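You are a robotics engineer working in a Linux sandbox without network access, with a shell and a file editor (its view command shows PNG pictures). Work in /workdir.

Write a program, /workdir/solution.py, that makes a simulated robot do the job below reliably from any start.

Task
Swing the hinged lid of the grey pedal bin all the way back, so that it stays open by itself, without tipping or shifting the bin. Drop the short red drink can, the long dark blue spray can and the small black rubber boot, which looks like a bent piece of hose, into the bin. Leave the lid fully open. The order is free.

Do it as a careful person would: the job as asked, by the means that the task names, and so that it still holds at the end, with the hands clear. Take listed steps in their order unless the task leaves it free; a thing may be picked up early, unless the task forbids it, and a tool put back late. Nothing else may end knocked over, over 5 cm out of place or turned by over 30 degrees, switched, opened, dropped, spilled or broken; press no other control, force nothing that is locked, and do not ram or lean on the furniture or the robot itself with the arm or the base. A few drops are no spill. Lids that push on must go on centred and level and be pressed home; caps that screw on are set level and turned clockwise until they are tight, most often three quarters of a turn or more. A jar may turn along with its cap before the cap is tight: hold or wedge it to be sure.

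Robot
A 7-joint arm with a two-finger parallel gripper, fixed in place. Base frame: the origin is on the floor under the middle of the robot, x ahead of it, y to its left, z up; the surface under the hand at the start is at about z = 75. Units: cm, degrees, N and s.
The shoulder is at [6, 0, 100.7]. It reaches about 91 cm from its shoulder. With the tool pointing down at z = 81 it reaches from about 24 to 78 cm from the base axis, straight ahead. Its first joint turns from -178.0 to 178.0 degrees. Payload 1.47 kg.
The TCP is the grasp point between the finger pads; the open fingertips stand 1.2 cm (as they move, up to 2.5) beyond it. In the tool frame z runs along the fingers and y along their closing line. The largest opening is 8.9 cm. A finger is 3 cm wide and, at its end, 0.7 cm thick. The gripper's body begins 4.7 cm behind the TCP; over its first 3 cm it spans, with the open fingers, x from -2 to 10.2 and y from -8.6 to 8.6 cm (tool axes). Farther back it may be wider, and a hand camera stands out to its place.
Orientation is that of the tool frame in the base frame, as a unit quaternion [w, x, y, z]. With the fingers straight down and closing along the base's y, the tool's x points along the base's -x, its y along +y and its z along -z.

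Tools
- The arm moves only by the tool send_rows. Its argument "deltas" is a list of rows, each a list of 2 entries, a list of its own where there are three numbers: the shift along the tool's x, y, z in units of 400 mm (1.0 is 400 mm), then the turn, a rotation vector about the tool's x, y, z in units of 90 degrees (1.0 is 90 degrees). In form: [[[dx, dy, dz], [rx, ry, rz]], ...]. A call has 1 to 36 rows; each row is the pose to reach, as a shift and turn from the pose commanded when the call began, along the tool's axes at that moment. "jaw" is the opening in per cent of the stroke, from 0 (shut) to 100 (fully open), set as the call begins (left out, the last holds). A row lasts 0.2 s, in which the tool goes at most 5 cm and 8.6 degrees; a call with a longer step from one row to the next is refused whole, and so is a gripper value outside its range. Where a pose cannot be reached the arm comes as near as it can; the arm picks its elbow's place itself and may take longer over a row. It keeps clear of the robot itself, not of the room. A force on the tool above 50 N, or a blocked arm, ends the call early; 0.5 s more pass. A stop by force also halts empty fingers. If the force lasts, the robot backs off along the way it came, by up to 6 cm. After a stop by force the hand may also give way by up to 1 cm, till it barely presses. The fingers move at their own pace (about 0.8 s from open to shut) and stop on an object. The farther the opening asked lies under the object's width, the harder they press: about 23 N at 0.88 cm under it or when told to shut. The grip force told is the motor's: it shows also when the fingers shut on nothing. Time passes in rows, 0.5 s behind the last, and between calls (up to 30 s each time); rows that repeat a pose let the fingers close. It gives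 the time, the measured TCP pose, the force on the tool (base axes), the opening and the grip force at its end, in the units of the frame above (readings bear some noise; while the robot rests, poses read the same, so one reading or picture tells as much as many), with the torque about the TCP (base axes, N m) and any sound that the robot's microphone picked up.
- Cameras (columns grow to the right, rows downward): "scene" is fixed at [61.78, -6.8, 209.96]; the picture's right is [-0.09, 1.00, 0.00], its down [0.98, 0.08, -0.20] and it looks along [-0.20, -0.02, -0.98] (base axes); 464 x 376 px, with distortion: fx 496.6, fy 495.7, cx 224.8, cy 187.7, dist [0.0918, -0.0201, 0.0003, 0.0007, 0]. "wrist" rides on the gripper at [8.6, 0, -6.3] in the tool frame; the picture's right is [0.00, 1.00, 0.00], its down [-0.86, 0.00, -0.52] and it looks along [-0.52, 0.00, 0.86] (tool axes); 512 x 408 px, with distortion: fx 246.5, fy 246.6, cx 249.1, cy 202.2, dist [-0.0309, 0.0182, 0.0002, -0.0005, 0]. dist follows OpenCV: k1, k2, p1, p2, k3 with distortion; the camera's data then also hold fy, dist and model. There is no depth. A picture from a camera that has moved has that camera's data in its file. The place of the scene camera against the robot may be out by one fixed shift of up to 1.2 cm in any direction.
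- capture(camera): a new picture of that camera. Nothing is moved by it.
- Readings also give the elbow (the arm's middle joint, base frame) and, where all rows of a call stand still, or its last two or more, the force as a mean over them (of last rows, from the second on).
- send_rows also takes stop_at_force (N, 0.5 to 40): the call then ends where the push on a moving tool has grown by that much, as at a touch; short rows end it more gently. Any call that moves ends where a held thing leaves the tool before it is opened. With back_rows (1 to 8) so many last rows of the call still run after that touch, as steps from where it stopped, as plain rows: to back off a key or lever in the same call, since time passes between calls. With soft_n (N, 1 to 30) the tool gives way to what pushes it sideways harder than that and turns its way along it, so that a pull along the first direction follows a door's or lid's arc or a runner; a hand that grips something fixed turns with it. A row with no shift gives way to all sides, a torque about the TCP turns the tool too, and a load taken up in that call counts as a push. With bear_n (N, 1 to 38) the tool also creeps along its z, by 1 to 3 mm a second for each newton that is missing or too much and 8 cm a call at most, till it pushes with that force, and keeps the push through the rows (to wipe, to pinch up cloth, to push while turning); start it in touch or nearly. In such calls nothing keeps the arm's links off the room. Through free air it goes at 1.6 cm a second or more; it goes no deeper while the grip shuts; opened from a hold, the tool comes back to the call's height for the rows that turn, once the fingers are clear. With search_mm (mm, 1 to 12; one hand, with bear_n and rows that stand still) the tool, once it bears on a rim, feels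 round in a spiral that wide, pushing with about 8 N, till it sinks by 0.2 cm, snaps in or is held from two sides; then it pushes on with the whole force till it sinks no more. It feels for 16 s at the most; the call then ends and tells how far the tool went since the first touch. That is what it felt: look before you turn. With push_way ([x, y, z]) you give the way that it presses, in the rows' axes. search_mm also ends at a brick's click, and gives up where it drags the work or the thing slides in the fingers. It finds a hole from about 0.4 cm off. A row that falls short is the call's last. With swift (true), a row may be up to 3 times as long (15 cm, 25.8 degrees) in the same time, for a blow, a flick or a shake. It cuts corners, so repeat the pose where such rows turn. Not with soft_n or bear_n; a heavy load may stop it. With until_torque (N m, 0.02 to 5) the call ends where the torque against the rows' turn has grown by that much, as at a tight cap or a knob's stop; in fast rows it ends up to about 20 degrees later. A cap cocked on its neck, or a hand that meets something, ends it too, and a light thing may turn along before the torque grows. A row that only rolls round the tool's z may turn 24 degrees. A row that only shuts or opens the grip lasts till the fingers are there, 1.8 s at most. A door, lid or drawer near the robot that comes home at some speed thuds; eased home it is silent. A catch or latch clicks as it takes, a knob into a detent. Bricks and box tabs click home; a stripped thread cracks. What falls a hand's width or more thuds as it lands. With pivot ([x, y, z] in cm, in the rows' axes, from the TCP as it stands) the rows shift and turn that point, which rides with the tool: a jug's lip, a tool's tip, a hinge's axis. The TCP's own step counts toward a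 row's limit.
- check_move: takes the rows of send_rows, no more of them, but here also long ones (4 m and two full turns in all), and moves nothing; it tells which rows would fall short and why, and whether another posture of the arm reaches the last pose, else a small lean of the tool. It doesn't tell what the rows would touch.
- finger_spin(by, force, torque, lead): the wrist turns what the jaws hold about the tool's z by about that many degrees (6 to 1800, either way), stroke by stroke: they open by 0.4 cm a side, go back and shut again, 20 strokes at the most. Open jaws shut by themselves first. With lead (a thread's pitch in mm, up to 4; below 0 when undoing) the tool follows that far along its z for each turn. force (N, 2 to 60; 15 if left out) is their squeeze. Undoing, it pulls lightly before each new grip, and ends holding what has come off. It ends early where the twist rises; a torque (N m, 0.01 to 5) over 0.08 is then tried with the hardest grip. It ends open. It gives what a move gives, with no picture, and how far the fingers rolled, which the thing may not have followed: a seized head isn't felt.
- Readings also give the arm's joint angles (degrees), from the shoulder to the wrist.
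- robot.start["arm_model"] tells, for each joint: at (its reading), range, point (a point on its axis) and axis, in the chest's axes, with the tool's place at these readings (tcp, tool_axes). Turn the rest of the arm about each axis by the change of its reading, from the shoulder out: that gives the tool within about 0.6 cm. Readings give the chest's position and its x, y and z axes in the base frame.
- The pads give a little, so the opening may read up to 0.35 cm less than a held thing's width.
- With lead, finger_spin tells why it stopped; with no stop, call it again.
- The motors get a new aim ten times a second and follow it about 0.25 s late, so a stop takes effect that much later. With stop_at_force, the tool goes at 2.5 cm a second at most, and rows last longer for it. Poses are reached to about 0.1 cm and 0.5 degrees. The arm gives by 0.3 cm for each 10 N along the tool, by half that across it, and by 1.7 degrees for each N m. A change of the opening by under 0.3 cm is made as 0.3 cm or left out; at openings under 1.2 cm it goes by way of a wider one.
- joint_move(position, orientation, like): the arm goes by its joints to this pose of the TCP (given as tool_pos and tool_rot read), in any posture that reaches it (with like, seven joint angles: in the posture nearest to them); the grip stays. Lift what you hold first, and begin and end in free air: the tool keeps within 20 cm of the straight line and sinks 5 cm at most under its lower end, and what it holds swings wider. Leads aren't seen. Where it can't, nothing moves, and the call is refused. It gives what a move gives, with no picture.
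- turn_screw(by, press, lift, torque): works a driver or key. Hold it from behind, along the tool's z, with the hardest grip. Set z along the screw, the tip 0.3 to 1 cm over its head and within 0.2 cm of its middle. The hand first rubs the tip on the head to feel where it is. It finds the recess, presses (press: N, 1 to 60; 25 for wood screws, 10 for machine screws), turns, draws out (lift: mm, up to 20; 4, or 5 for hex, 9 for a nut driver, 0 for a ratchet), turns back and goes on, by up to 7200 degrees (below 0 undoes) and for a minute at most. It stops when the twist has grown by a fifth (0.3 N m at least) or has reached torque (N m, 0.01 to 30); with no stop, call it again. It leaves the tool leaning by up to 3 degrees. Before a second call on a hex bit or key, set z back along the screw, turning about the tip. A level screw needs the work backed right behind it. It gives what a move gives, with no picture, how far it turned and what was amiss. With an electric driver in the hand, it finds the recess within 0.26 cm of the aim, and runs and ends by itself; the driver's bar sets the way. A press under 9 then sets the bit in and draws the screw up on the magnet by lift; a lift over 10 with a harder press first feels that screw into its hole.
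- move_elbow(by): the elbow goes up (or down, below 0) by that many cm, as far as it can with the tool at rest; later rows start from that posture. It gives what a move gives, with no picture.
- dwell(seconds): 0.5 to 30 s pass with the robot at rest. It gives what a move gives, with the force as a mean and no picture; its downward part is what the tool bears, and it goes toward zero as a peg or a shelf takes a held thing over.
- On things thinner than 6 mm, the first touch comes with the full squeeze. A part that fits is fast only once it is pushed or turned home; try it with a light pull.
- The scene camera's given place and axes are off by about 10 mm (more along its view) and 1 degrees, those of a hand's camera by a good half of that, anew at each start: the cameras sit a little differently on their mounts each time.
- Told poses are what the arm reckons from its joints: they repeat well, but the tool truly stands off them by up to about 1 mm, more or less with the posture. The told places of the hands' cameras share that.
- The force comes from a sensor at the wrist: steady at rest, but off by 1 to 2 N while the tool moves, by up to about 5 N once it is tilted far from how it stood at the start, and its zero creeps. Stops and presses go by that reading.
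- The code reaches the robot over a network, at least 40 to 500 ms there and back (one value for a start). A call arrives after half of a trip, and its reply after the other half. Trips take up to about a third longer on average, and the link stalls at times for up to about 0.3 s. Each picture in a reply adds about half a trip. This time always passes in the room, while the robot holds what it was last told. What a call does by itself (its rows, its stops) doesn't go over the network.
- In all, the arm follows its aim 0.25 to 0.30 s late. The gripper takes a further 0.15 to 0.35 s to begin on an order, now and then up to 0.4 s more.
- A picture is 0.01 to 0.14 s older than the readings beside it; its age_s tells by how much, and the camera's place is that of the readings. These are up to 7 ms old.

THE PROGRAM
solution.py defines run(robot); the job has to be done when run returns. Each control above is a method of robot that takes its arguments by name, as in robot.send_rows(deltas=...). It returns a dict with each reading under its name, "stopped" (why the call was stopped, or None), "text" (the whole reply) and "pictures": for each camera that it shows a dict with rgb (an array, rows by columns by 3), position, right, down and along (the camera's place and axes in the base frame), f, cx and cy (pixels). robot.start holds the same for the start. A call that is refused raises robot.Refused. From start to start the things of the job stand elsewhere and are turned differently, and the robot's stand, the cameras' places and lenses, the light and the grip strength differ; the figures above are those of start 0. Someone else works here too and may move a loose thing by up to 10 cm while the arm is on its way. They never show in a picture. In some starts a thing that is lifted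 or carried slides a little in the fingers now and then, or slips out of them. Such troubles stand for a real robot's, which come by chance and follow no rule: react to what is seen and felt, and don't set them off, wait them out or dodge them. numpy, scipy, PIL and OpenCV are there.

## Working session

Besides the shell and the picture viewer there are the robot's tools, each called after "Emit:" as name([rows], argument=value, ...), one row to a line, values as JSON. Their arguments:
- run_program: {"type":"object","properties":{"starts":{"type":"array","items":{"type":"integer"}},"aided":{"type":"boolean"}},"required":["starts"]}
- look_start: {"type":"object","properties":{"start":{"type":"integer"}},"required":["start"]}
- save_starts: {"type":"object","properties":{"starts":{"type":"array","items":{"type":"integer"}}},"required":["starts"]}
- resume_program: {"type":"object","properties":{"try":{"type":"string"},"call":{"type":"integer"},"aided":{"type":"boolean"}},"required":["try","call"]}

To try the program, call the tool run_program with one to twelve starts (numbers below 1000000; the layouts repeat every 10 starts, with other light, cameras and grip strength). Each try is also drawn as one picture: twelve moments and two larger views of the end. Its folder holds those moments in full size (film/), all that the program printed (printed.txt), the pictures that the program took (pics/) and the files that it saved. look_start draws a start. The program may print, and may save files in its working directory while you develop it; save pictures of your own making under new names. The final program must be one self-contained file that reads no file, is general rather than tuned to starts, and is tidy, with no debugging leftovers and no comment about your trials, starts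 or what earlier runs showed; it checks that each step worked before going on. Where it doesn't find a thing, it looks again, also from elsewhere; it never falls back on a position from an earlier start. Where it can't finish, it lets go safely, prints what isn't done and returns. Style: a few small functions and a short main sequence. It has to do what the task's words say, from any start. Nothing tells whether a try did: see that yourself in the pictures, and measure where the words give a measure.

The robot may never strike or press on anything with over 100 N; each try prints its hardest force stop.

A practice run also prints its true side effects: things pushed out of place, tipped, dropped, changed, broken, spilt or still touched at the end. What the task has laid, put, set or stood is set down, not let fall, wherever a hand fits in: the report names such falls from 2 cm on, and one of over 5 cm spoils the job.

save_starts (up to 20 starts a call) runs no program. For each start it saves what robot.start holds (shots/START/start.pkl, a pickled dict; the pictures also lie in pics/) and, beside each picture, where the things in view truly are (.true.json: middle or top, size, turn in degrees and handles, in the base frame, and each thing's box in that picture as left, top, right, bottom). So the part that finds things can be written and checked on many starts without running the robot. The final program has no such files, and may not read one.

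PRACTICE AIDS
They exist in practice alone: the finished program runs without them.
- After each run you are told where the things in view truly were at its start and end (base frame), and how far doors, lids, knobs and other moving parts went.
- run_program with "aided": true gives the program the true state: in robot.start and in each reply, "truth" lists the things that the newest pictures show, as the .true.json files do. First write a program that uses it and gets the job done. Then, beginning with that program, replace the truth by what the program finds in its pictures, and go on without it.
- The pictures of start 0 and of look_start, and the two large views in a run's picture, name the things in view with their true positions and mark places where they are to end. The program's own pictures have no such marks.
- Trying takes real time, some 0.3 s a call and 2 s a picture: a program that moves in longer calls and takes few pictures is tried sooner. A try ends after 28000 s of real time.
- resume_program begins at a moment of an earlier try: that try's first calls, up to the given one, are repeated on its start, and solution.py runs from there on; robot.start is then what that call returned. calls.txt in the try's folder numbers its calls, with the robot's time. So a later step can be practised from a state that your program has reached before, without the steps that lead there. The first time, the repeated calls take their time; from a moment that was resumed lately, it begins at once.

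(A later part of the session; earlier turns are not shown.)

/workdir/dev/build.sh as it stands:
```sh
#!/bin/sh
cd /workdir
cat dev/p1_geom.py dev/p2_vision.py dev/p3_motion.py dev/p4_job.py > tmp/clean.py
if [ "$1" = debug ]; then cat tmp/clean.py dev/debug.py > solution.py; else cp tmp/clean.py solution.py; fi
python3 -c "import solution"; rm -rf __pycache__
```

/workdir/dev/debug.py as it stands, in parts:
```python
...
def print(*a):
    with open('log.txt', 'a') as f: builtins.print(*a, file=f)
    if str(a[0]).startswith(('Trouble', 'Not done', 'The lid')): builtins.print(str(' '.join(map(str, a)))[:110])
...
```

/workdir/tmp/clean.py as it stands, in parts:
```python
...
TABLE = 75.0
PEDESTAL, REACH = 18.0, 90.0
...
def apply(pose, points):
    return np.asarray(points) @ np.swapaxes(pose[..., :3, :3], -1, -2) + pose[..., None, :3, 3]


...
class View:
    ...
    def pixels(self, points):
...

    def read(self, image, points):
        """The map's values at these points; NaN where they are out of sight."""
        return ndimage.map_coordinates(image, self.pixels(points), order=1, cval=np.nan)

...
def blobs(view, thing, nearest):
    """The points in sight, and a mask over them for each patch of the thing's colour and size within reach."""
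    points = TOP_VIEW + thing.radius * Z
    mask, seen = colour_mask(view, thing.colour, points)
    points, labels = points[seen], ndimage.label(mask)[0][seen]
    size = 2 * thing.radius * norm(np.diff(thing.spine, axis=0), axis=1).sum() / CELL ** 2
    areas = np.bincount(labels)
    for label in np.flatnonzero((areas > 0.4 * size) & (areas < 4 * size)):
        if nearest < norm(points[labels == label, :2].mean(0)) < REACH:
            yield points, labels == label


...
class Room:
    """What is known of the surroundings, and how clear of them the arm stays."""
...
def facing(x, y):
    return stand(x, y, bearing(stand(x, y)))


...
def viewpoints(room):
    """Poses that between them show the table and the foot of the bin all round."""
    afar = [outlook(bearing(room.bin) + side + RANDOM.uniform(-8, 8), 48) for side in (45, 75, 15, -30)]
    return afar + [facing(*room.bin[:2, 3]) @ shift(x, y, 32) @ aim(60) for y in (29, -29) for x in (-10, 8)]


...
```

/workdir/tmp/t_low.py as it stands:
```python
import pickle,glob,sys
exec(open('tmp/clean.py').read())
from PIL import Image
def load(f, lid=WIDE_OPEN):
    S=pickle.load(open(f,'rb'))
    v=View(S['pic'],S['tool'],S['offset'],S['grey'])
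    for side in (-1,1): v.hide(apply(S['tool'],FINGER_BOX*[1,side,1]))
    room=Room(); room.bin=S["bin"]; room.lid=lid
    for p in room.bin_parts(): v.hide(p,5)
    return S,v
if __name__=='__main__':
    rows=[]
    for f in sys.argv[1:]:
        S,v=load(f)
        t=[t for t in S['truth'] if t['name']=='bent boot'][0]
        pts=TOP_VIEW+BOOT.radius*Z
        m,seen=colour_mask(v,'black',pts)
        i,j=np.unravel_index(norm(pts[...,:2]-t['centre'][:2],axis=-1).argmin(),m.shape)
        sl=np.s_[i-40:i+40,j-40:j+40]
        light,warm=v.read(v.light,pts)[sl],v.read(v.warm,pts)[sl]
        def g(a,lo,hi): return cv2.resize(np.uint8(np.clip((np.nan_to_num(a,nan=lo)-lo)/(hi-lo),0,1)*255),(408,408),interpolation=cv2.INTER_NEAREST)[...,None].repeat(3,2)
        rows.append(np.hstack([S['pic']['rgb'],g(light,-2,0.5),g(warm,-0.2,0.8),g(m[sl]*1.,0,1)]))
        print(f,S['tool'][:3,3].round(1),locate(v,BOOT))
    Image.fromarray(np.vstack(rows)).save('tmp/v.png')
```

```bash
cd /workdir && cat dev/p4_job.py; cat dev/debug.py; cat tmp/t_all.py; cat tmp/t_show2.py
```

```text
# ---------------------------------------------------------------- moving

EMPTY = 1.0


class Arm:
    """The robot's controls and latest readings. A move that is refused or stopped raises Trouble."""

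    def __init__(self, robot):
        self.robot, self.path = robot, None
        self.note(robot.start)
        self.offset, self.grey = 0, 0
        self.first_views = [View(robot.start['pictures']['wrist'], self.tool)]

    def note(self, reply):
        self.tool = shift(*reply['tool_pos'])
        self.tool[:3, :3] = Rotation.from_quat(np.roll(reply['tool_rot'], -1)).as_matrix()
        self.posture, self.force = np.array(reply['joint angles']), np.array(reply['force'])
        self.gap, self.thud = reply['finger_gap'], 'thud' in reply['text']

    def call(self, control, **arguments):
        try:
            reply = getattr(self.robot, control)(**arguments)
        except self.robot.Refused as refusal:
            raise Trouble(f'refused: {refusal}') from None
        self.note(reply)
        if reply['stopped']:
            raise Trouble(reply['stopped'])

    def follow(self, poses, **options):
        """Take the tool through these poses in straight lines."""
        rows = [np.zeros((2, 3))]
        for pose in inv(self.tool) @ poses:
            row = np.array([pose[:3, 3], twist(pose)])
            count = int(max(norm(row - rows[-1], axis=1) / (3, 7))) + 1
            rows.extend(np.linspace(rows[-1], row, count + 1)[1:])
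        self.call('send_rows', deltas=(np.array(rows[1:]) / [[40], [90]]).tolist(), **options)
        if norm((self.tool - poses[-1])[:3, 3]) > 1:
            raise Trouble('the hand fell short')

    def retrace(self):
        """Go back to the start of the path that the tool is on."""
        if self.path is not None:
            nearest = norm((self.path - self.tool)[:, :3, 3], axis=1).argmin()
            self.follow(self.path[max(nearest - 1, 0)::-1])
            self.path = None

    def jaw(self, percent):
        self.follow([self.tool] * 7, jaw=percent)

    def holds(self):
        self.jaw(0)
        return self.gap > EMPTY

    def travel(self, room, goal):
        """Go to a posture by a free way, in moves that are short enough to stay on it."""
        corners = route(room, self.posture, goal)
        for start, end in zip(corners, corners[1:]):
            for posture in np.linspace(start, end, int(np.abs(end - start).max() / 45) + 2)[1:]:
                tool = links(posture)[7]
                self.call('joint_move', position=tool[:3, 3].tolist(), like=posture.tolist(),
                          orientation=np.roll(Rotation.from_matrix(tool[:3, :3]).as_quat(), 1).tolist())
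                if room.held and self.gap < EMPTY:
                    raise Trouble('it slipped out of the fingers')

    def go(self, room, pose):
        self.travel(room, plan(room, self.posture, pose[None, None], least=1.5)[1])

    def close_in(self, room, offer, look=None, least=0):
        """Go to the start of the best path on offer, correcting it after each look, and return that path."""
        for _ in range(6):
            path, posture = plan(room, self.posture, *offer(room), least)
            if np.abs(posture - self.posture).max() < 6:
                self.path = path
                return path
            self.travel(room, posture)
            if look:
                look(self, room)
        raise Trouble('it does not keep still')

    def look(self):
        """A picture from the hand with the open fingers blanked out. The first ones also calibrate the camera."""
        picture = self.robot.capture(camera='wrist')['pictures']['wrist']
        if len(self.first_views) < 3:
            self.first_views.append(View(picture, self.tool))
            self.offset = camera_offset(self.first_views)
        view = View(picture, self.tool, self.offset, self.grey)
        for side in (-1, 1):
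            view.hide(apply(self.tool, FINGER_BOX * [1, side, 1]))
        return view


# ---------------------------------------------------------------- the lid

def outlook(direction, pitch):
    """A high pose near the robot from which the hand's camera overlooks the table."""
    return SHOULDER @ turn(Z, direction) @ shift(36, 0, 126) @ aim(pitch)


def facing(x, y):
    return stand(x, y, bearing(stand(x, y)))


def find_bin(arm, room):
    """Find the shut bin and which way it faces; its lid also gives the camera's white balance."""
    middle = spot_lid(View(arm.robot.capture(camera='scene')['pictures']['scene'], arm.tool))
    directions = [0, -35, 35, -70, 70]
    if middle is not None:
        room.bin = facing(*middle)
        directions.insert(0, bearing(room.bin))
    for direction in directions:
        arm.go(room, outlook(direction, 36))
        view = arm.look()
        middle = spot_lid(view)
        if middle is not None:
            room.bin, clarity = fit_bin(view, PEDAL_EDGES, facing(*middle), (0.6, 0.6, 90))
            if clarity > 0.4:
                arm.grey = arm.grey + grey_of(view, *middle)
                return
    raise Trouble('the bin was not found')


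def swings(room):
    """Paths on which a shut fingertip goes in under the lid's tab and raises it upright, and their penalties."""
    angles = np.r_[-5, -5, -5, np.arange(-4, 89, 4), 90]
    reach = TAB + np.r_[4.8, 2.4, np.zeros(len(angles) - 2)]
    corners = room.bin @ shift(*HINGE) @ turn(Y, angles) @ shift(-reach) @ turn(Y, -angles)
    yaw, pitch = grid((0, -13, 13, -26, 26), (10, 18, 26)).reshape(-1, 2).T
    hands = turn(Z, yaw) @ aim(pitch) @ shift(-1.4, -0.6 * np.sign(yaw), -2.5)
    return corners @ hands[:, None], np.abs(yaw) / 10 + pitch / 5


def look_at_band(arm, room):
    room.bin, clarity = fit_bin(arm.look(), BAND_EDGES, room.bin, (2.1, 2.1, 0))
    if clarity < 0.35:
        raise Trouble('the bin is not where it was seen')


def ease_back(arm, room):
    """Nudge the upright lid on, and tell whether its stop was felt."""
    onward, free = room.bin[:3, 0], arm.force
    for _ in range(40):
        arm.follow([shift(*0.08 * onward) @ arm.tool])
        if (free - arm.force) @ onward > 1.2:
            return True
    return False


def lid_stands_open(arm, room):
    """See from above whether the lid stays up by itself; note where the bin's mouth is and how its floor looks."""
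    room.lid = WIDE_OPEN
    for back, pitch in ((10, 34), (14, 22)):
        arm.go(room, room.bin @ shift(-back, 0, 59) @ aim(pitch))
        view = arm.look()
        pose, clarity = fit_bin(view, MOUTH_EDGES, room.bin, (11, 11, 0))
        if clarity > 0.55:
            floor = view.read(ndimage.gaussian_filter(view.light, 2), apply(pose, BIN_FLOOR))
            room.bin, room.inside = pose, floor - np.median(floor)
            return True
    room.lid = 0
    return False


def open_lid(arm, room):
    """Lift the lid by its tab, swing it upright and ease it onto its stop."""
    room.target = 'lid'
    find_bin(arm, room)
    path = arm.close_in(room, swings, look_at_band, least=-np.inf)
    arm.jaw(0)
    arm.follow(path[:3], stop_at_force=3)
    arm.follow(path[3:], stop_at_force=5)
    room.lid, arm.path = WIDE_OPEN, None
    if not ease_back(arm, room):
        print("The lid's stop was not felt, so it may not be all the way back.")
    arm.follow([arm.tool @ shift(z=-7)])
    arm.jaw(100)


# ---------------------------------------------------------------- the things

ROLLS, DIPS = (0, -12, 12, -25, 25, -38, 38), (0, 12, 24, 35, 46)


def viewpoints(room):
    """Poses that between them show the table and the foot of the bin all round."""
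    afar = [outlook(bearing(room.bin) + side + RANDOM.uniform(-8, 8), 48) for side in (45, 75, 15, -30)]
    return afar + [facing(*room.bin[:2, 3]) @ shift(x, y, 32) @ aim(60) for y in (29, -29) for x in (-10, 8)]


def look_at_table(arm, room):
    """A picture from the hand with the bin blanked out; what it shows of the basin is noted."""
    view = arm.look()
    for part in room.bin_parts():
        view.hide(part, margin=5)
    red = view.read(view.red, BASIN_LEVEL)
    room.red = np.where(np.isnan(red), room.red, red > 0.3)
    return view


def survey(arm, room, poses):
    """Tell whether the thing in turn shows where it was last seen, or else from one of these poses."""
    last = room.finds.pop(room.target, None)
    for pose in ([outlook(bearing(last.pose), 48)] if last else []) + poses:
        with suppress(Trouble):
            arm.go(room, pose)
        view = look_at_table(arm, room)
        room.finds.update({name: find for name in room.left if (find := locate(view, name))})
        if room.target in room.finds:
            return True
    return False


def look_at_target(arm, room):
    find = locate(look_at_table(arm, room), room.target, room.finds[room.target])
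    if not find:
        raise Trouble('no longer where it was seen')
    room.finds[room.target] = find


def grips(room):
    """Paths on which the open fingers come down astride the thing in turn, and their penalties.

    Grips that are askew, leaning or shallow rank lower, as do those that have failed.
    """
    thing, pose, _ = room.finds[room.target]
    site, flip, skew, roll, dip = grid(range(len(thing.sites)), (0, 180), thing.skews, ROLLS, DIPS).reshape(-1, 5).T
    x, y, yaw = np.array(thing.sites)[site].T
    poses = pose @ shift(x, y) @ turn(Z, yaw + flip + skew) @ turn(X, roll) @ aim(90 - dip)
    short = np.maximum((TABLE + 0.35 - apply(poses, FINGERTIPS)[..., 2].min(1)) / -poses[:, 2, 2], 0.5)
    paths = poses[:, None] @ shift(z=-short[:, None] - [13, 9.5, 6, 3, 0])
    depth = (2.5 - short) * np.cos(np.radians(dip)) + 1.5 * np.sin(np.radians(dip))
    penalties = 10 * (site > 0) + np.abs(skew) / 6 + np.abs(roll) / 3 + dip / 8 + 40 * (depth < 0.7)
    for failed in room.tried:
        penalties += 8 * (norm((paths[:, -1] - failed) * [1, 1, 1, 0.2], axis=(1, 2)) < 0.5)
    along, across, _ = np.abs(apply(inv(poses), beads(thing, pose))).T
    sound = (depth > 0) & np.all((along > 2.7) | (across < 2.9), axis=0)
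    return paths[sound], penalties[sound]


def pick_up(arm, room):
    """Close in on the next thing, look once more from just above it, then grip it and lift it."""
    room.target = room.left[0]
    if not survey(arm, room, viewpoints(room)):
        raise Trouble('not found on the table')
    path = arm.close_in(room, grips, look_at_target)
    thing, pose, _ = room.finds[room.target]
    room.tried.append(path[-1])
    arm.follow(path[:3], stop_at_force=4)
    look_at_target(arm, room)
    change = (room.finds[room.target].pose - pose)[:2, 3]
    if norm(change) > 2:
        raise Trouble('it has moved')
    arm.path = shift(*change) @ path
    arm.follow(arm.path[2:], stop_at_force=4)
    arm.jaw(0)
    if abs(arm.gap - 2 * thing.radius) > 1.2:
        arm.jaw(100)
        raise Trouble('the grip missed')
    room.held = Held(thing, inv(room.tried.pop()) @ pose, arm.path)
    arm.retrace()


def drops(room):
    """Paths that lower the held thing into the middle of the bin's mouth, and their penalties."""
    thing, held, _ = room.held
    yaw, pitch, depth = grid((0, -20, 20, -40, 40), (0, 15, 30, 45, 60), (1, 4, 7)).reshape(-1, 3).T
    poses = turn(Z, yaw) @ aim(pitch)
    spine = apply(poses @ held, thing.spine)
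    low, high = spine.min(1), spine.max(1)
    x, y, _ = -(low + high).T / 2
    ends = room.bin @ shift(x, y, RIM - depth + thing.radius - low[:, 2]) @ poses
    paths = shift(z=np.outer(depth + 6, [1, 0.7, 0.35, 0])) @ ends[:, None]
    return paths, np.maximum(norm((high - low)[:, :2], axis=1) - 6, 0) ** 2 / 5 + np.abs(pitch - 45) / 15 - depth


def let_go(arm, room):
    """Open the hand and withdraw it; tell whether something was heard to land."""
    arm.jaw(100)
    room.held, landed = None, arm.thud
    arm.retrace()
    return landed


def fell_in(arm, room):
    """Tell whether something new shows on the bin's floor."""
    before = room.inside
    return lid_stands_open(arm, room) and np.mean(np.abs(room.inside - before) > 0.25) > 0.04


def drop_in(arm, room):
    """Carry the held thing over the bin, lower it into the mouth and let go; then make sure where it went."""
    try:
        arm.follow(arm.close_in(room, drops, least=1), stop_at_force=4)
    except Trouble:
        if arm.holds():
            raise
    landed = let_go(arm, room)
    if survey(arm, room, [] if landed else viewpoints(room)):
        raise Trouble('it is back on the table')
    if not (landed or fell_in(arm, room)):
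        raise Trouble('it was lost on the way')
    room.left.remove(room.target)


def free_hand(arm, room):
    """Go back the way the hand came and open it; a thing that is still held is set down where it lay."""
    with suppress(Trouble):
        arm.retrace()
    arm.path = None
    if room.held and arm.holds():
        path = arm.close_in(room, lambda room: (room.held.path[None], 0), least=-np.inf)
        with suppress(Trouble):
            arm.follow(path, stop_at_force=3)
    let_go(arm, room)


def run(robot):
    """Do one step a round; after a setback, go on with another thing and come back to this one."""
    arm, room = Arm(robot), Room()
    for _ in range(ROUNDS):
        try:
            free_hand(arm, room)
            if room.bin is None or not lid_stands_open(arm, room):
                open_lid(arm, room)
            elif room.left:
                pick_up(arm, room)
                drop_in(arm, room)
            else:
                return
        except Trouble as trouble:
            print(f'Trouble with the {room.target}: {trouble}.')
            room.left.rotate(-1)
    with suppress(Trouble):
        free_hand(arm, room)
    print('Not done:', ', '.join(['lid'] * (not room.lid) + list(room.left)) or 'the last look at the lid')


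# ---------------------------------------------------------------- DEBUG (development only)
import pickle, time, sys
np.set_printoptions(precision=2, suppress=True, linewidth=200)
_S = {'n': 0, 'truth': {}}
import builtins
def print(*a):
    with open('log.txt', 'a') as f: builtins.print(*a, file=f)
    if str(a[0]).startswith(('Trouble', 'Not done', 'The lid')): builtins.print(str(' '.join(map(str, a)))[:110])
_KNOWN = ('clock','tool_pos','tool_rot','force','ft_torque','finger_gap','grasp_force','joint angles','elbow','chest position','chest axes','mean force',"joints allow a turn about the tool's z of")
class _Spy:
    def __init__(s, robot): s._r = robot; s.start = robot.start; s.Refused = robot.Refused
    def __getattr__(s, name):
        def f(**kw):
            try: r = getattr(s._r, name)(**kw)
            except s.Refused as e:
                print('   REFUSED', name, kw, e); raise
            tr = r.get('truth'); tr = tr if isinstance(tr, list) else []
            for t in tr: _S['truth'][t['name']] = t
            if name == 'capture':
                _S['n'] += 1; arm = _S['arm']; fr = sys._getframe(2).f_code.co_name
                pickle.dump({'pic': r['pictures'][kw['camera']], 'truth': tr, 'tool': arm.tool, 'offset': arm.offset, 'grey': arm.grey, 'gap': arm.gap,
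                             'bin': _S['room'].bin, 'held': _S['room'].held and _S['room'].held.pose}, open(f"snap_{_S['n']:02d}_{kw['camera']}_{fr}.pkl", 'wb'))
                print(f"   cap {_S['n']} {kw['camera']} {fr}", [(t['name'][:5], t.get('centre', t.get('top')), t.get('now', t.get('yaw')), t.get('tilt')) for t in tr])
            else:
                extra = [l for l in r['text'].split('\n') if l.split(':')[0] not in _KNOWN and l.strip()]
                q = np.array(r['joint angles'])
                dev = f" dq={np.abs(q - kw['like']).max():.1f}" if 'like' in kw else ''
                if not (name == 'dwell' or (name == 'send_rows' and len(kw['deltas']) == 1)) or extra:
                    print(f"   {name[:5]} t={r['clock']:.1f} p={np.array(r['tool_pos']).round(1)} q={q.round().astype(int)}{dev} F={r['force']} T={r['ft_torque']} gap={r['finger_gap']} stop={r['stopped']}", extra or '')
                elif name == 'dwell': print('   dwell', r['tool_pos'], r['force'])
            return r
        return f
def _wrap(name, show):
    f = globals()[name]
    def g(*a, **k):
        t0 = time.process_time(); r = f(*a, **k); print(f' {name} {time.process_time() - t0:.1f}s', show(r, *a)); return r
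    globals()[name] = g
def _p(P): return np.r_[P[:3, 3], np.degrees(np.arctan2(P[1, 0], P[0, 0]))].round(2)
_wrap('locate', lambda r, v, t, *a: (t, r and (_p(r.pose), round(float(r.match), 2), 'shape', SHAPES.index(r.thing))))
_wrap('fit_bin', lambda r, *a: (_p(r[0]), round(float(r[1]), 2)))
_wrap('spot_lid', lambda r, *a: r)
_wrap('camera_offset', lambda r, *a: r)
_wrap('plan', lambda r, room, *a: (r[0][-1][:3, 3], 'z', r[0][-1][:3, 2], 'x', r[0][-1][:3, 0], r[1].round()))
_wrap('route', lambda r, room, *a: (len(r), 'gap', room.gaps(np.concatenate([np.linspace(a, b, 20) for a, b in zip(r, r[1:])])).min().round(1)))
_lso = lid_stands_open
def lid_stands_open(arm, room):
    b = room.inside; r = _lso(arm, room)
    if b is not None: print(' inside', np.nanmedian(room.inside - b).round(2), np.mean(np.abs(room.inside - b) > 0.25).round(3), np.isnan(room.inside).sum(), list(room.left))
    return r
_wrap('fell_in', lambda r, *a: r)
_run, _ai, _ri = run, Arm.__init__, Room.__init__
def _a(s, robot): _ai(s, robot); _S.setdefault('arm', s)
def _r(s): _ri(s); _S['room'] = s
Arm.__init__, Room.__init__ = _a, _r
def run(robot):
    _run(_Spy(robot))
import sys,glob,pickle
exec(open('tmp/clean.py').read())
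NAMES={'drink can':'drink can','boot':'bent boot','spray can':'spray can'}
class Fake:
    def look(s):
        S=s.S; v=View(S['pic'],S['tool'],S['offset'],S['grey'])
        for side in (-1,1): v.hide(apply(S['tool'],FINGER_BOX*[1,side,1]))
        return v
n=tp=0; miss=[]; false=[]; first=[]
for d in sys.argv[2:]:
    room=Room(); room.lid=WIDE_OPEN; a=Fake()
    for f in sorted(glob.glob(d+'/snap*look_at_table*'),key=lambda f:int(f.split('snap_')[1].split('_')[0]))[:int(sys.argv[1])]:
        a.S=S=pickle.load(open(f,'rb')); room.bin=S['bin']; v=look_at_table(a,room); n+=1
        for name,tn in NAMES.items():
            t=[t for t in S['truth'] if t['name']==tn and norm(np.subtract(t['centre'][:2],room.bin[:2,3]))>12]
            low=v.eye[2]<106
            if low and not t: continue
            fd=locate(v,name,Find(None,stand(*t[0]['centre'][:2]),1) if low else None); tag=(f[5:].split('_wrist')[0].replace('/snap','').replace('start',''),name[:5])
            if fd and (not t or norm(fd.pose[:2,3]-t[0]['centre'][:2])>6): false.append((*tag,fd.pose[:2,3].round().tolist(),round(float(fd.match),2)))
            elif fd: tp+=1
            elif t and np.isfinite(v.read(v.light,np.array(t[0]['centre'])+arc(6,0,count=12))).all(): miss.append(tag)
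print(n,'snaps',tp,'true finds; false',len(false),false[:14]); print('missed though in full sight',len(miss),miss[:12])
import sys
__name__='x'
exec(open('tmp/t_low.py').read())
ims=[]
for f in sys.argv[1:]:
    f=glob.glob(f+'_*')[0]
    S,v=load(f); im=S['pic']['rgb'].copy()
    for th,c in zip(("spray can","drink can","boot"),((0,255,255),(0,255,0),(255,0,255))):
        fd=locate(v,th)
        if fd:
            p=v.pixels(fd.pose[:3,3][None])[::-1].T[0]
            cv2.circle(im,tuple(np.int32(p)),34,c,1); cv2.putText(im,f'{fd.match:.2f}',tuple(np.int32(p+(25,-25)).clip(20,460)),0,0.6,c,2)
    ims.append(im)
while len(ims)%4: ims.append(ims[0]*0)
Image.fromarray(np.vstack([np.hstack(ims[i:i+4]) for i in range(0,len(ims),4)])).resize((1800,int(408*1800/2048)*(len(ims)//4))).save('tmp/v.png')
```

```bash
cd /workdir && python3 tmp/t_show2.py runs/023_start83/snap_27 runs/023_start83/snap_41 runs/023_start83/snap_80 runs/023_start83/snap_90; diff <(cat dev/p1_geom.py dev/p2_vision.py dev/p3_motion.py dev/p4_job.py) tmp/clean.py; tail -8 solution.py
```

```text
def _a(s, robot): _ai(s, robot); _S.setdefault('arm', s)
def _r(s): _ri(s); _S['room'] = s
Arm.__init__, Room.__init__ = _a, _r
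def run(robot):
    _run(_Spy(robot))
_lg, _seen = let_go, set()
def let_go(arm, room):
    _lg(arm, room); return False
```

View /workdir/tmp/v.png

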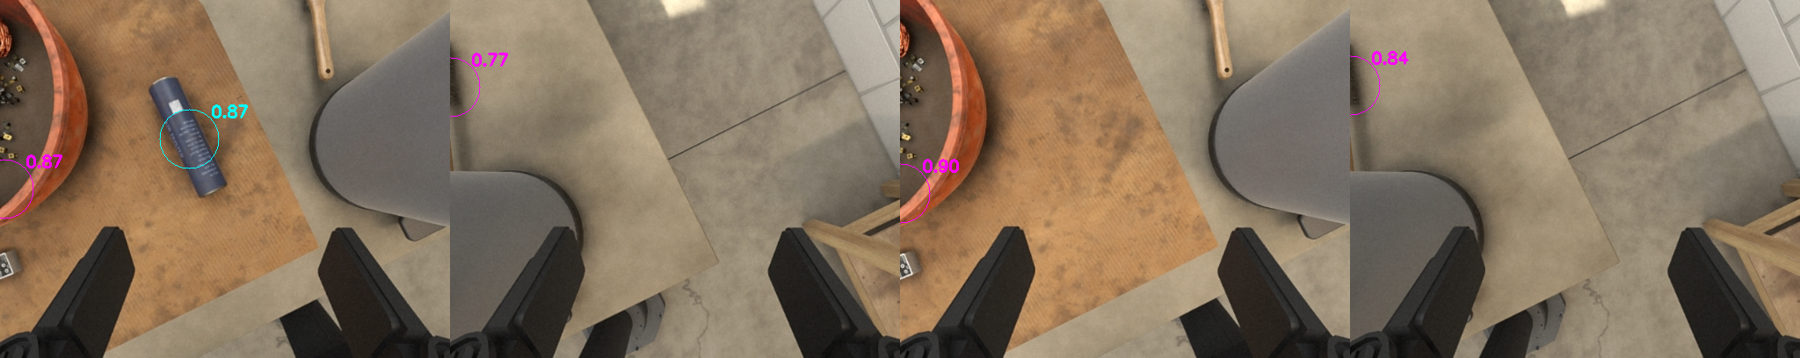

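```bash
cd /workdir && cp tmp/clean.py tmp/clean_before_frame.py && time python3 tmp/t_all.py 200 runs/023_start83 runs/022_* 2>&1 | cut -c1-900
python3 - <<'E'
p='dev/p2_vision.py'; s=open(p).read()
s=s.replace('''    def read(self, image, points):
''','''    def frames(self, point):
        """Whether a point lies well inside the picture's border."""
        return np.all(np.abs(self.pixels(point) / self.light.shape - 0.5) < 0.47)

    def read(self, image, points):
''')
s=s.replace('''        if nearest < norm(points[labels == label, :2].mean(0)) < REACH:
''','''        middle = points[labels == label].mean(0)
        if nearest < norm(middle[:2]) < REACH and view.frames(middle):
''')
open(p,'w').write(s)
E
dev/build.sh && time python3 tmp/t_all.py 200 runs/023_start83 runs/022_* 2>&1 | cut -c1-900
```

```text
734 snaps 227 true finds; false 16 [('023_83_27', 'boot', [78.0, 40.0], 0.87), ('023_83_41', 'boot', [85.0, -28.0], 0.77), ('023_83_80', 'boot', [78.0, 41.0], 0.9), ('023_83_90', 'boot', [85.0, -28.0], 0.84), ('023_83_97', 'boot', [80.0, 37.0], 0.66), ('023_83_107', 'boot', [85.0, -28.0], 0.79), ('023_83_114', 'boot', [78.0, 41.0], 0.89), ('023_83_121', 'boot', [80.0, 37.0], 0.54), ('023_83_137', 'boot', [79.0, 39.0], 0.84), ('023_83_174', 'boot', [84.0, -27.0], 0.78), ('022_88_25', 'boot', [33.0, 82.0], 0.71), ('022_88_50', 'boot', [33.0, 82.0], 0.72), ('022_88_85', 'boot', [32.0, 82.0], 0.63), ('022_88_92', 'boot', [32.0, 81.0], 0.59)]
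missed though in full sight 0 []
734 snaps 226 true finds; false 7 [('023_83_121', 'boot', [80.0, 37.0], 0.54), ('022_88_25', 'boot', [33.0, 82.0], 0.71), ('022_88_50', 'boot', [33.0, 82.0], 0.72), ('022_88_85', 'boot', [32.0, 82.0], 0.63), ('022_88_92', 'boot', [32.0, 81.0], 0.59), ('022_88_108', 'boot', [32.0, 82.0], 0.62), ('022_88_131', 'boot', [32.0, 82.0], 0.72)]
missed though in full sight 0 []
real	3m33.482s
user	4m15.270s
sys	0m24.792s

real	3m37.771s
user	4m6.975s
sys	0m36.005s
```

```bash
cd /workdir && python3 tmp/t_show2.py runs/023_start83/snap_121 runs/022_start88/snap_25 runs/022_start88/snap_85 runs/022_start88/snap_131
```

```text
(no output)
```

View /workdir/tmp/v.png

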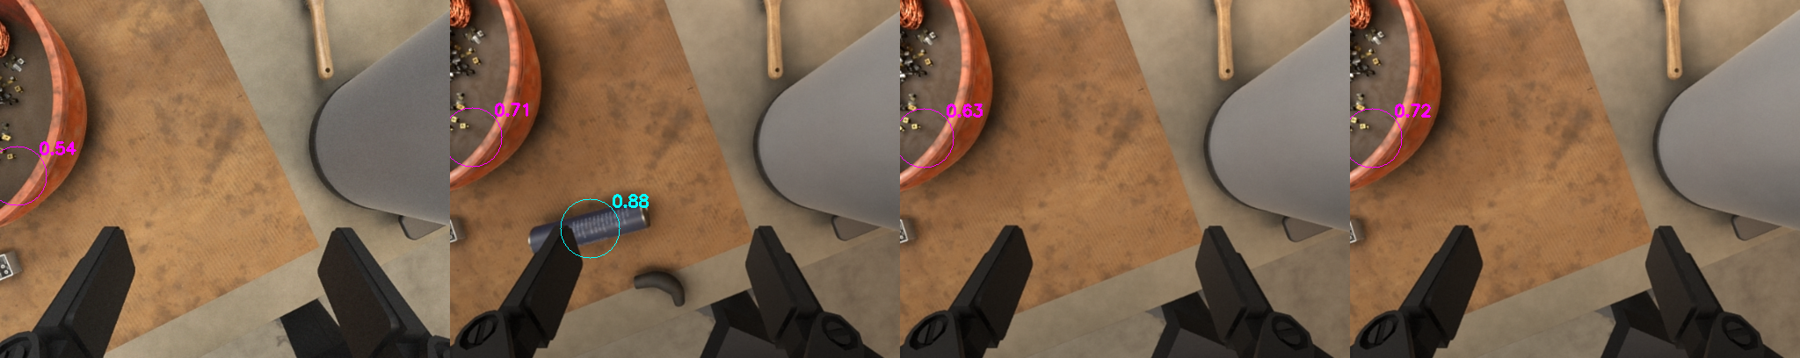

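```bash
cd /workdir && python3 - <<'E'
import glob,json,pickle,numpy as np
exec(open('tmp/clean.py').read())
for s in range(10):
    fs=glob.glob(f'shots/{s}/pics/*scene*.true.json')+glob.glob(f'shots/{s}/*scene*.true.json')
    if not fs: print(s,'none'); continue
    T=json.load(open(fs[0])); T=T if isinstance(T,list) else T.get('things',T)
    print(s,[(t['name'][:9],np.round(t.get('centre',t.get('top'))[:2]).tolist(),round(float(norm(t.get('centre',t.get('top'))[:2])))) for t in T if any(k in t['name'] for k in ('can','boot','bin','basin'))])
room=Room(); room.bin=facing(60,-20)
for p in viewpoints(room):
    eye=apply(p,[[8.6,0,-6.3]])[0]
    print(eye.round(1), np.interp(TABLE,[0,eye[2]],[PEDESTAL,norm(eye[:2])]).round(1))
S=pickle.load(open(glob.glob('runs/022_start88/snap_25_*')[0],'rb')); print([(t['name'],t.get('centre')) for t in S['truth']], S['pic']['position'])
E
```

```text
0 [('pedal bin', [60.0, -25.0], 65), ('drink can', [41.0, 12.0], 43), ('bent boot', [53.0, 11.0], 54), ('spray can', [66.0, 19.0], 68)]
1 [('pedal bin', [60.0, -15.0], 62), ('drink can', [60.0, 30.0], 67), ('bent boot', [45.0, 30.0], 54), ('spray can', [59.0, 6.0], 59)]
2 [('pedal bin', [60.0, -20.0], 63), ('drink can', [45.0, 18.0], 49), ('bent boot', [61.0, 29.0], 68), ('spray can', [71.0, 0.0], 71)]
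3 [('pedal bin', [55.0, -25.0], 60), ('drink can', [47.0, 5.0], 47), ('bent boot', [43.0, 26.0], 50), ('spray can', [71.0, 6.0], 71)]
4 [('pedal bin', [28.0, -56.0], 63), ('drink can', [45.0, -26.0], 52), ('bent boot', [63.0, -21.0], 66), ('spray can', [58.0, -57.0], 82)]
5 [('pedal bin', [60.0, -20.0], 63), ('drink can', [46.0, 0.0], 46), ('bent boot', [52.0, 44.0], 68), ('spray can', [65.0, 23.0], 69)]
6 [('pedal bin', [60.0, -15.0], 62), ('drink can', [57.0, 13.0], 59), ('bent boot', [66.0, 41.0], 77), ('spray can', [80.0, 10.0], 81)]
7 [('pedal bin', [60.0, -20.0], 63), ('drink can', [72.0, 2.0], 72), ('bent boot', [45.0, 28.0], 54), ('spray can', [59.0, 16.0], 61)]
8 [('pedal bin', [56.0, 21.0], 60), ('drink can', [31.0, 24.0], 39), ('bent boot', [19.0, 38.0], 42), ('spray can', [26.0, 55.0], 60)]
9 [('pedal bin', [60.0, 25.0], 65), ('drink can', [45.0, 38.0], 59), ('bent boot', [28.0, 56.0], 62), ('spray can', [62.0, 52.0], 81)]
[ 40.1  17.3 136.4] 32.1
[ 30.   29.7 136.4] 31.3
[ 43.2  -8.4 136.4] 32.3
[ 26.2 -32.4 136.4] 31.0
[ 64.7   9.2 116.8] 48.4
[ 81.6   2.9 116.8] 58.9
[ 44.6 -45.2 116.8] 47.2
[ 61.5 -51.5 116.8] 57.9
[('pedal bin lid', [67.0, 31.7, 122.4]), ('drink can', [60.0, 22.3, 80.6]), ('bent boot', [19.4, 38.4, 76.4]), ('spray can', [25.7, 54.5, 77.8]), ('pedal bin', [56.6, 21.2, 92.2]), ('pedal', [46.0, 10.6, 78.9])] [ 40.46  45.78 116.81]
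```

```bash
cd /workdir && dev/build.sh && cmp solution.py tmp/clean.py && grep -n -i -E "truth|debug|pickle|open\(|start [0-9]" solution.py; awk 'length>120' solution.py; wc -l solution.py; python3 -m pyflakes solution.py 2>&1 | head; md5sum solution.py; cp solution.py tmp/solution_v2.py
```

```text
571:def lid_stands_open(arm, room):
709:    return lid_stands_open(arm, room) and np.mean(np.abs(room.inside - before) > 0.25) > 0.04
745:            if room.bin is None or not lid_stands_open(arm, room):
757 solution.py
python3.13: No module named pyflakes
01b2cf653f52e7ac698d4250f3558df6  solution.py
```

Emit:
run_program(starts=[130,131,132,133,134,135,136,137,138,139])

```text
start 130: the program ran to its end; ended at 247 s after 119 calls; force stops 0; side effects: none; picture: runs/024_start130/film.png
truly, at the start (base frame, cm): pedal bin lid middle [59.9, -25.0, 111.3], turned to -0.0 degrees (shut 0.0, open 94.0); drink can middle [41.4, 12.1, 78.2], turned 74.0 degrees; bent boot middle [53.3, 11.2, 76.4], turned 128.0 degrees; spray can middle [65.7, 19.2, 77.8], turned 73.0 degrees
truly, at the end (base frame, cm): pedal bin lid middle [74.8, -25.0, 122.4], turned to 94.0 degrees (shut 0.0, open 94.0); drink can middle [52.9, -20.8, 80.7], turned 31.0 degrees; waste bin top [60.0, -25.0, 77.4], turned -90.0 degrees; bent boot middle [52.9, -27.9, 78.8], turned 149.0 degrees; spray can middle [63.2, -21.6, 87.8], turned 10.0 degrees
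truly, parts that move: pedal bin lid turns from 0 (shut) to 94 (open) degrees: -0 at the start, -0 to 94 on the way, 94 at the end; pedal turns from 0 (shut) to 6 (open) degrees: -0 at the start, -0 to -0 on the way, -0 at the end

start 131: the program ran to its end; ended at 218 s after 117 calls; force stops 0; side effects: none; picture: runs/024_start131/film.png
truly, at the start (base frame, cm): pedal bin lid middle [59.9, -15.0, 111.3], turned to -0.0 degrees (shut 0.0, open 94.0); drink can middle [59.8, 30.4, 78.2], turned 129.0 degrees; bent boot middle [44.6, 29.9, 76.4], turned -68.0 degrees; spray can middle [58.9, 6.2, 77.8], turned 16.0 degrees
truly, at the end (base frame, cm): pedal bin lid middle [74.8, -15.0, 122.4], turned to 94.0 degrees (shut 0.0, open 94.0); drink can middle [66.8, -18.8, 80.5], turned 153.0 degrees; waste bin top [60.0, -15.0, 77.4], turned -90.0 degrees; bent boot middle [53.9, -17.5, 78.8], turned 42.0 degrees; spray can middle [61.3, -15.7, 80.2], turned -113.0 degrees
truly, parts that move: pedal bin lid turns from 0 (shut) to 94 (open) degrees: -0 at the start, -0 to 94 on the way, 94 at the end; pedal turns from 0 (shut) to 6 (open) degrees: -0 at the start, -0 to -0 on the way, -0 at the end

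start 132: the program ran to its end; ended at 218 s after 117 calls; force stops 0; side effects: none; picture: runs/024_start132/film.png
truly, at the start (base frame, cm): pedal bin lid middle [59.9, -20.0, 111.3], turned to -0.0 degrees (shut 0.0, open 94.0); drink can middle [45.4, 18.0, 78.2], turned 58.0 degrees; bent boot middle [61.2, 28.7, 76.4], turned 95.0 degrees; spray can middle [71.3, 0.0, 77.8], turned 164.0 degrees
truly, at the end (base frame, cm): pedal bin lid middle [74.8, -20.0, 122.4], turned to 94.0 degrees (shut 0.0, open 94.0); drink can middle [56.3, -19.0, 80.7], turned 99.0 degrees; bent boot middle [64.5, -12.4, 79.1], turned 164.0 degrees; spray can middle [66.3, -20.4, 88.1], turned -146.0 degrees
truly, parts that move: pedal bin lid turns from 0 (shut) to 94 (open) degrees: -0 at the start, -0 to 94 on the way, 94 at the end; pedal turns from 0 (shut) to 6 (open) degrees: -0 at the start, -0 to -0 on the way, -0 at the end

start 133: the program ran to its end; ended at 227 s after 112 calls; force stops 0; side effects: none; picture: runs/024_start133/film.png
truly, at the start (base frame, cm): pedal bin lid middle [54.9, -25.0, 111.3], turned to -0.0 degrees (shut 0.0, open 94.0); drink can middle [46.9, 4.8, 78.2], turned -8.0 degrees; bent boot middle [42.6, 25.6, 76.4], turned 153.0 degrees; spray can middle [71.0, 5.7, 77.8], turned 178.0 degrees
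truly, at the end (base frame, cm): pedal bin lid middle [69.8, -25.0, 122.4], turned to 94.0 degrees (shut 0.0, open 94.0); drink can middle [61.2, -20.1, 80.6], turned -49.0 degrees; bent boot middle [60.2, -24.3, 79.9], turned -44.0 degrees; spray can middle [51.7, -26.6, 88.3], turned 24.0 degrees
truly, parts that move: pedal bin lid turns from 0 (shut) to 94 (open) degrees: -0 at the start, -0 to 94 on the way, 94 at the end; pedal turns from 0 (shut) to 6 (open) degrees: -0 at the start, -0 to -0 on the way, -0 at the end

start 134: the program ran to its end; ended at 281 s after 124 calls; force stops 0; side effects: none; picture: runs/024_start134/film.png
truly, at the start (base frame, cm): pedal bin lid middle [28.2, -56.5, 111.3], turned to -0.0 degrees (shut 0.0, open 94.0); drink can middle [44.8, -25.6, 78.2], turned -111.0 degrees; bent boot middle [63.1, -20.9, 76.4], turned 111.0 degrees; spray can middle [58.1, -57.2, 77.8], turned 136.0 degrees
truly, at the end (base frame, cm): pedal bin lid middle [38.7, -67.0, 122.4], turned to 94.0 degrees (shut 0.0, open 94.0); drink can middle [23.6, -61.7, 80.6], turned -69.0 degrees; waste bin top [28.3, -56.6, 77.4], turned -135.0 degrees; bent boot middle [23.0, -52.5, 78.8], turned -155.0 degrees; spray can middle [37.0, -56.9, 87.7], turned -81.0 degrees
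truly, parts that move: pedal bin lid turns from 0 (shut) to 94 (open) degrees: -0 at the start, -0 to 94 on the way, 94 at the end; pedal turns from 0 (shut) to 6 (open) degrees: -0 at the start, -0 to -0 on the way, -0 at the end

start 135: the program ran to its end; ended at 277 s after 142 calls; force stops 0; side effects: none; picture: runs/024_start135/film.png
truly, at the start (base frame, cm): pedal bin lid middle [59.9, -20.0, 111.3], turned to -0.0 degrees (shut 0.0, open 94.0); drink can middle [46.0, 0.1, 78.2], turned -178.0 degrees; bent boot middle [52.1, 44.3, 76.4], turned 113.0 degrees; spray can middle [64.9, 22.6, 77.8], turned -72.0 degrees
truly, at the end (base frame, cm): pedal bin lid middle [74.8, -20.0, 122.4], turned to 94.0 degrees (shut 0.0, open 94.0); drink can middle [63.6, -21.4, 80.6], turned 171.0 degrees; waste bin top [60.0, -20.0, 77.4], turned -90.0 degrees; bent boot middle [54.5, -15.1, 80.9], turned -91.0 degrees; spray can middle [60.5, -11.8, 87.7], turned 43.0 degrees
truly, parts that move: pedal bin lid turns from 0 (shut) to 94 (open) degrees: -0 at the start, -0 to 94 on the way, 94 at the end; pedal turns from 0 (shut) to 6 (open) degrees: -0 at the start, -0 to -0 on the way, -0 at the end
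Trouble with the boot: stopped in row 6: the held thing left the tool; the commanded pose is now the measured one.
Trouble with the spray can: it has moved.

start 136: the program ran to its end; ended at 278 s after 145 calls; force stops 0; side effects: none; picture: runs/024_start136/film.png
truly, at the start (base frame, cm): pedal bin lid middle [59.9, -15.0, 111.3], turned to -0.0 degrees (shut 0.0, open 94.0); drink can middle [57.4, 13.2, 78.2], turned 36.0 degrees; bent boot middle [65.5, 41.4, 76.4], turned -178.0 degrees; spray can middle [80.0, 10.3, 77.8], turned -148.0 degrees
truly, at the end (base frame, cm): pedal bin lid middle [74.8, -15.0, 122.4], turned to 94.0 degrees (shut 0.0, open 94.0); drink can middle [67.7, -15.3, 80.5], turned -1.0 degrees; bent boot middle [55.4, -20.2, 80.1], turned 16.0 degrees; spray can middle [62.9, -13.3, 87.6], turned -125.0 degrees
truly, parts that move: pedal bin lid turns from 0 (shut) to 94 (open) degrees: -0 at the start, -0 to 94 on the way, 94 at the end; pedal turns from 0 (shut) to 6 (open) degrees: -0 at the start, -0 to -0 on the way, -0 at the end
Trouble with the boot: stopped in row 4: the held thing left the tool; the commanded pose is now the measured one.
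Trouble with the spray can: it has moved.

start 137: the program ran to its end; ended at 260 s after 151 calls; force stops 0; side effects: none; picture: runs/024_start137/film.png
truly, at the start (base frame, cm): pedal bin lid middle [59.9, -20.0, 111.3], turned to -0.0 degrees (shut 0.0, open 94.0); drink can middle [71.6, 2.0, 78.2], turned 78.0 degrees; bent boot middle [45.4, 28.5, 76.4], turned -83.0 degrees; spray can middle [59.1, 15.6, 77.8], turned -169.0 degrees
truly, at the end (base frame, cm): pedal bin lid middle [74.8, -20.0, 122.4], turned to 94.0 degrees (shut 0.0, open 94.0); drink can middle [66.2, -24.2, 80.6], turned 134.0 degrees; waste bin top [60.0, -20.0, 77.4], turned -90.0 degrees; bent boot middle [55.2, -27.4, 78.8], turned 133.0 degrees; spray can middle [57.3, -20.0, 87.7], turned -51.0 degrees
truly, parts that move: pedal bin lid turns from 0 (shut) to 94 (open) degrees: -0 at the start, -0 to 94 on the way, 94 at the end; pedal turns from 0 (shut) to 6 (open) degrees: -0 at the start, -0 to -0 on the way, -0 at the end
Trouble with the spray can: it has moved.

start 138: the program ran to its end; ended at 716 s after 465 calls; force stops 0; side effects: none; picture: runs/024_start138/film.png
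truly, at the start (base frame, cm): pedal bin lid middle [56.5, 21.1, 111.3], turned to -0.0 degrees (shut 0.0, open 94.0); drink can middle [31.1, 23.6, 78.2], turned -104.0 degrees; bent boot middle [18.6, 38.2, 76.4], turned -72.0 degrees; spray can middle [25.7, 54.7, 77.8], turned -52.0 degrees
truly, at the end (base frame, cm): pedal bin lid middle [67.0, 31.7, 122.4], turned to 94.0 degrees (shut 0.0, open 94.0); drink can middle [63.2, 22.1, 80.6], turned -164.0 degrees; bent boot middle [57.1, 15.9, 78.8], turned 144.0 degrees; spray can middle [56.7, 26.6, 88.1], turned -106.0 degrees; pedal bin middle [56.6, 21.2, 92.2], turned -45.0 degrees; pedal middle [46.0, 10.6, 78.9], turned to -0.0 degrees (shut 0.0, open 6.0)
truly, parts that move: pedal bin lid turns from 0 (shut) to 94 (open) degrees: -0 at the start, -0 to 94 on the way, 94 at the end; pedal turns from 0 (shut) to 6 (open) degrees: -0 at the start, -0 to -0 on the way, -0 at the end
Trouble with the boot: it is back on the table.
Trouble with the boot: not found on the table.
Trouble with the boot: the arm cannot get there freely.
Trouble with the boot: the arm cannot get there freely.
Trouble with the boot: not found on the table.
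Trouble with the boot: not found on the table.
Trouble with the boot: the arm cannot get there freely.
Trouble with the boot: the arm cannot get there freely.
Trouble with the boot: the arm cannot get there freely.
Trouble with the boot: not found on the table.
Trouble with the boot: the arm cannot get there freely.
Trouble with the boot: the arm cannot get there freely.
Trouble with the boot: not found on the table.
Trouble with the boot: not found on the table.
Trouble with the boot: the arm cannot get there freely.
Trouble with the boot: the arm cannot get there freely.
Trouble with the boot: the arm cannot get there freely.
Not done: boot

start 139: the program ran to its end; ended at 226 s after 111 calls; force stops 0; side effects: none; picture: runs/024_start139/film.png
truly, at the start (base frame, cm): pedal bin lid middle [60.0, 24.7, 111.3], turned to -0.0 degrees (shut 0.0, open 94.0); drink can middle [44.8, 38.0, 78.2], turned 71.0 degrees; bent boot middle [27.9, 55.7, 76.4], turned -82.0 degrees; spray can middle [62.2, 51.9, 77.8], turned 41.0 degrees
truly, at the end (base frame, cm): pedal bin lid middle [70.6, 35.2, 122.4], turned to 94.0 degrees (shut 0.0, open 94.0); drink can middle [65.5, 28.9, 80.5], turned -32.0 degrees; bent boot middle [57.6, 17.6, 79.7], turned 122.0 degrees; spray can middle [60.4, 24.2, 80.2], turned -25.0 degrees
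truly, parts that move: pedal bin lid turns from 0 (shut) to 94 (open) degrees: -0 at the start, -0 to 94 on the way, 94 at the end; pedal turns from 0 (shut) to 6 (open) degrees: -0 at the start, -0 to -0 on the way, -0 at the end
```

```bash
cd /workdir && ls runs/024_start138 runs/024_start138/pics | head -40; sed -n 60,125p runs/024_start138/calls.txt | cut -c1-170
```

```text
runs/024_start138:
calls.txt
film
film.png
pics
printed.txt
solution.py

runs/024_start138/pics:
000_scene.json
000_scene.png
000_wrist.json
000_wrist.png
002_scene.json
002_scene.png
008_wrist.json
008_wrist.png
014_wrist.json
014_wrist.png
060_wrist.json
060_wrist.png
062_wrist.json
062_wrist.png
065_wrist.json
065_wrist.png
067_wrist.json
067_wrist.png
082_wrist.json
082_wrist.png
085_wrist.json
085_wrist.png
088_wrist.json
088_wrist.png
090_wrist.json
090_wrist.png
093_wrist.json
093_wrist.png
107_wrist.json
107_wrist.png
109_wrist.json
60 100.0 s joint_move
61 101.4 s joint_move
62 103.5 s joint_move
63 108.7 s send_rows
64 111.4 s send_rows
65 113.3 s send_rows
66 114.8 s joint_move
67 114.9 s capture
68 118.0 s send_rows
69 120.2 s joint_move
70 120.4 s capture
71 122.8 s joint_move
72 123.0 s capture
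73 127.2 s joint_move
74 127.4 s capture
75 132.1 s send_rows
76 132.3 s capture
77 136.2 s send_rows
78 139.3 s send_rows
79 141.3 s send_rows
80 145.5 s joint_move
81 146.6 s joint_move
82 147.8 s joint_move
83 153.0 s send_rows
84 155.8 s send_rows
85 157.5 s send_rows
86 159.9 s joint_move
87 160.1 s capture
88 162.7 s joint_move
89 162.9 s capture
90 166.0 s joint_move
91 166.1 s capture
92 168.9 s joint_move
93 170.4 s joint_move
94 170.5 s capture
95 173.8 s joint_move
96 174.0 s capture
97 178.0 s joint_move
98 179.4 s joint_move
99 180.9 s joint_move
100 181.0 s capture
101 183.9 s send_rows
102 186.2 s joint_move
103 187.8 s joint_move
104 187.9 s capture
105 190.5 s joint_move
106 190.7 s capture
107 193.3 s joint_move
108 194.8 s joint_move
109 195.0 s capture
110 199.4 s send_rows
111 199.6 s capture
112 203.2 s send_rows
113 206.8 s send_rows
114 208.9 s send_rows
115 213.0 s joint_move
116 215.1 s joint_move
117 217.1 s joint_move
118 224.1 s send_rows
119 226.8 s send_rows
120 228.6 s send_rows
121 230.1 s joint_move
122 231.6 s joint_move
123 231.8 s capture
124 234.1 s send_rows
125 236.5 s joint_move
```

View /workdir/runs/024_start138/film.png

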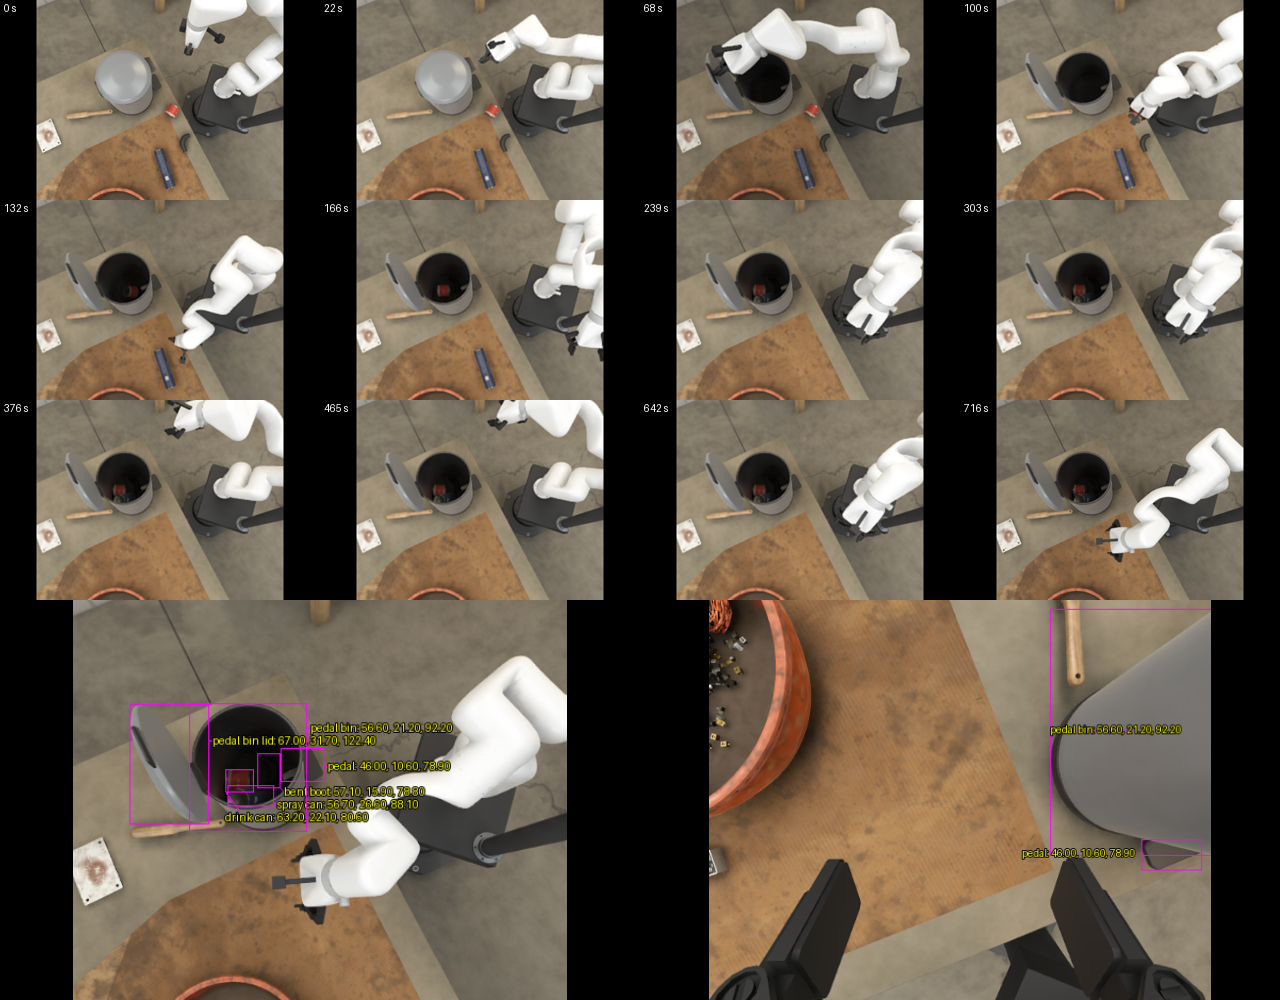

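```bash
cd /workdir && cat > solution.py <<'E'
def run(robot):
    print([l for l in robot.start['text'].split('\n')][:20])
    r = robot.send_rows(deltas=[[[0,0,0],[0,0,0]]]*7, jaw=100)
    print([l for l in r['text'].split('\n')][:20])
    r = robot.send_rows(deltas=[[[0,0,0],[0,0,0]]]*7)
    print([l for l in r['text'].split('\n')][:20])
E
grep -h -i -o "sound[^']*" runs/02[1-3]_*/log.txt | sort | uniq -c | sort -rn | head -20
```

```text
(no output)
```

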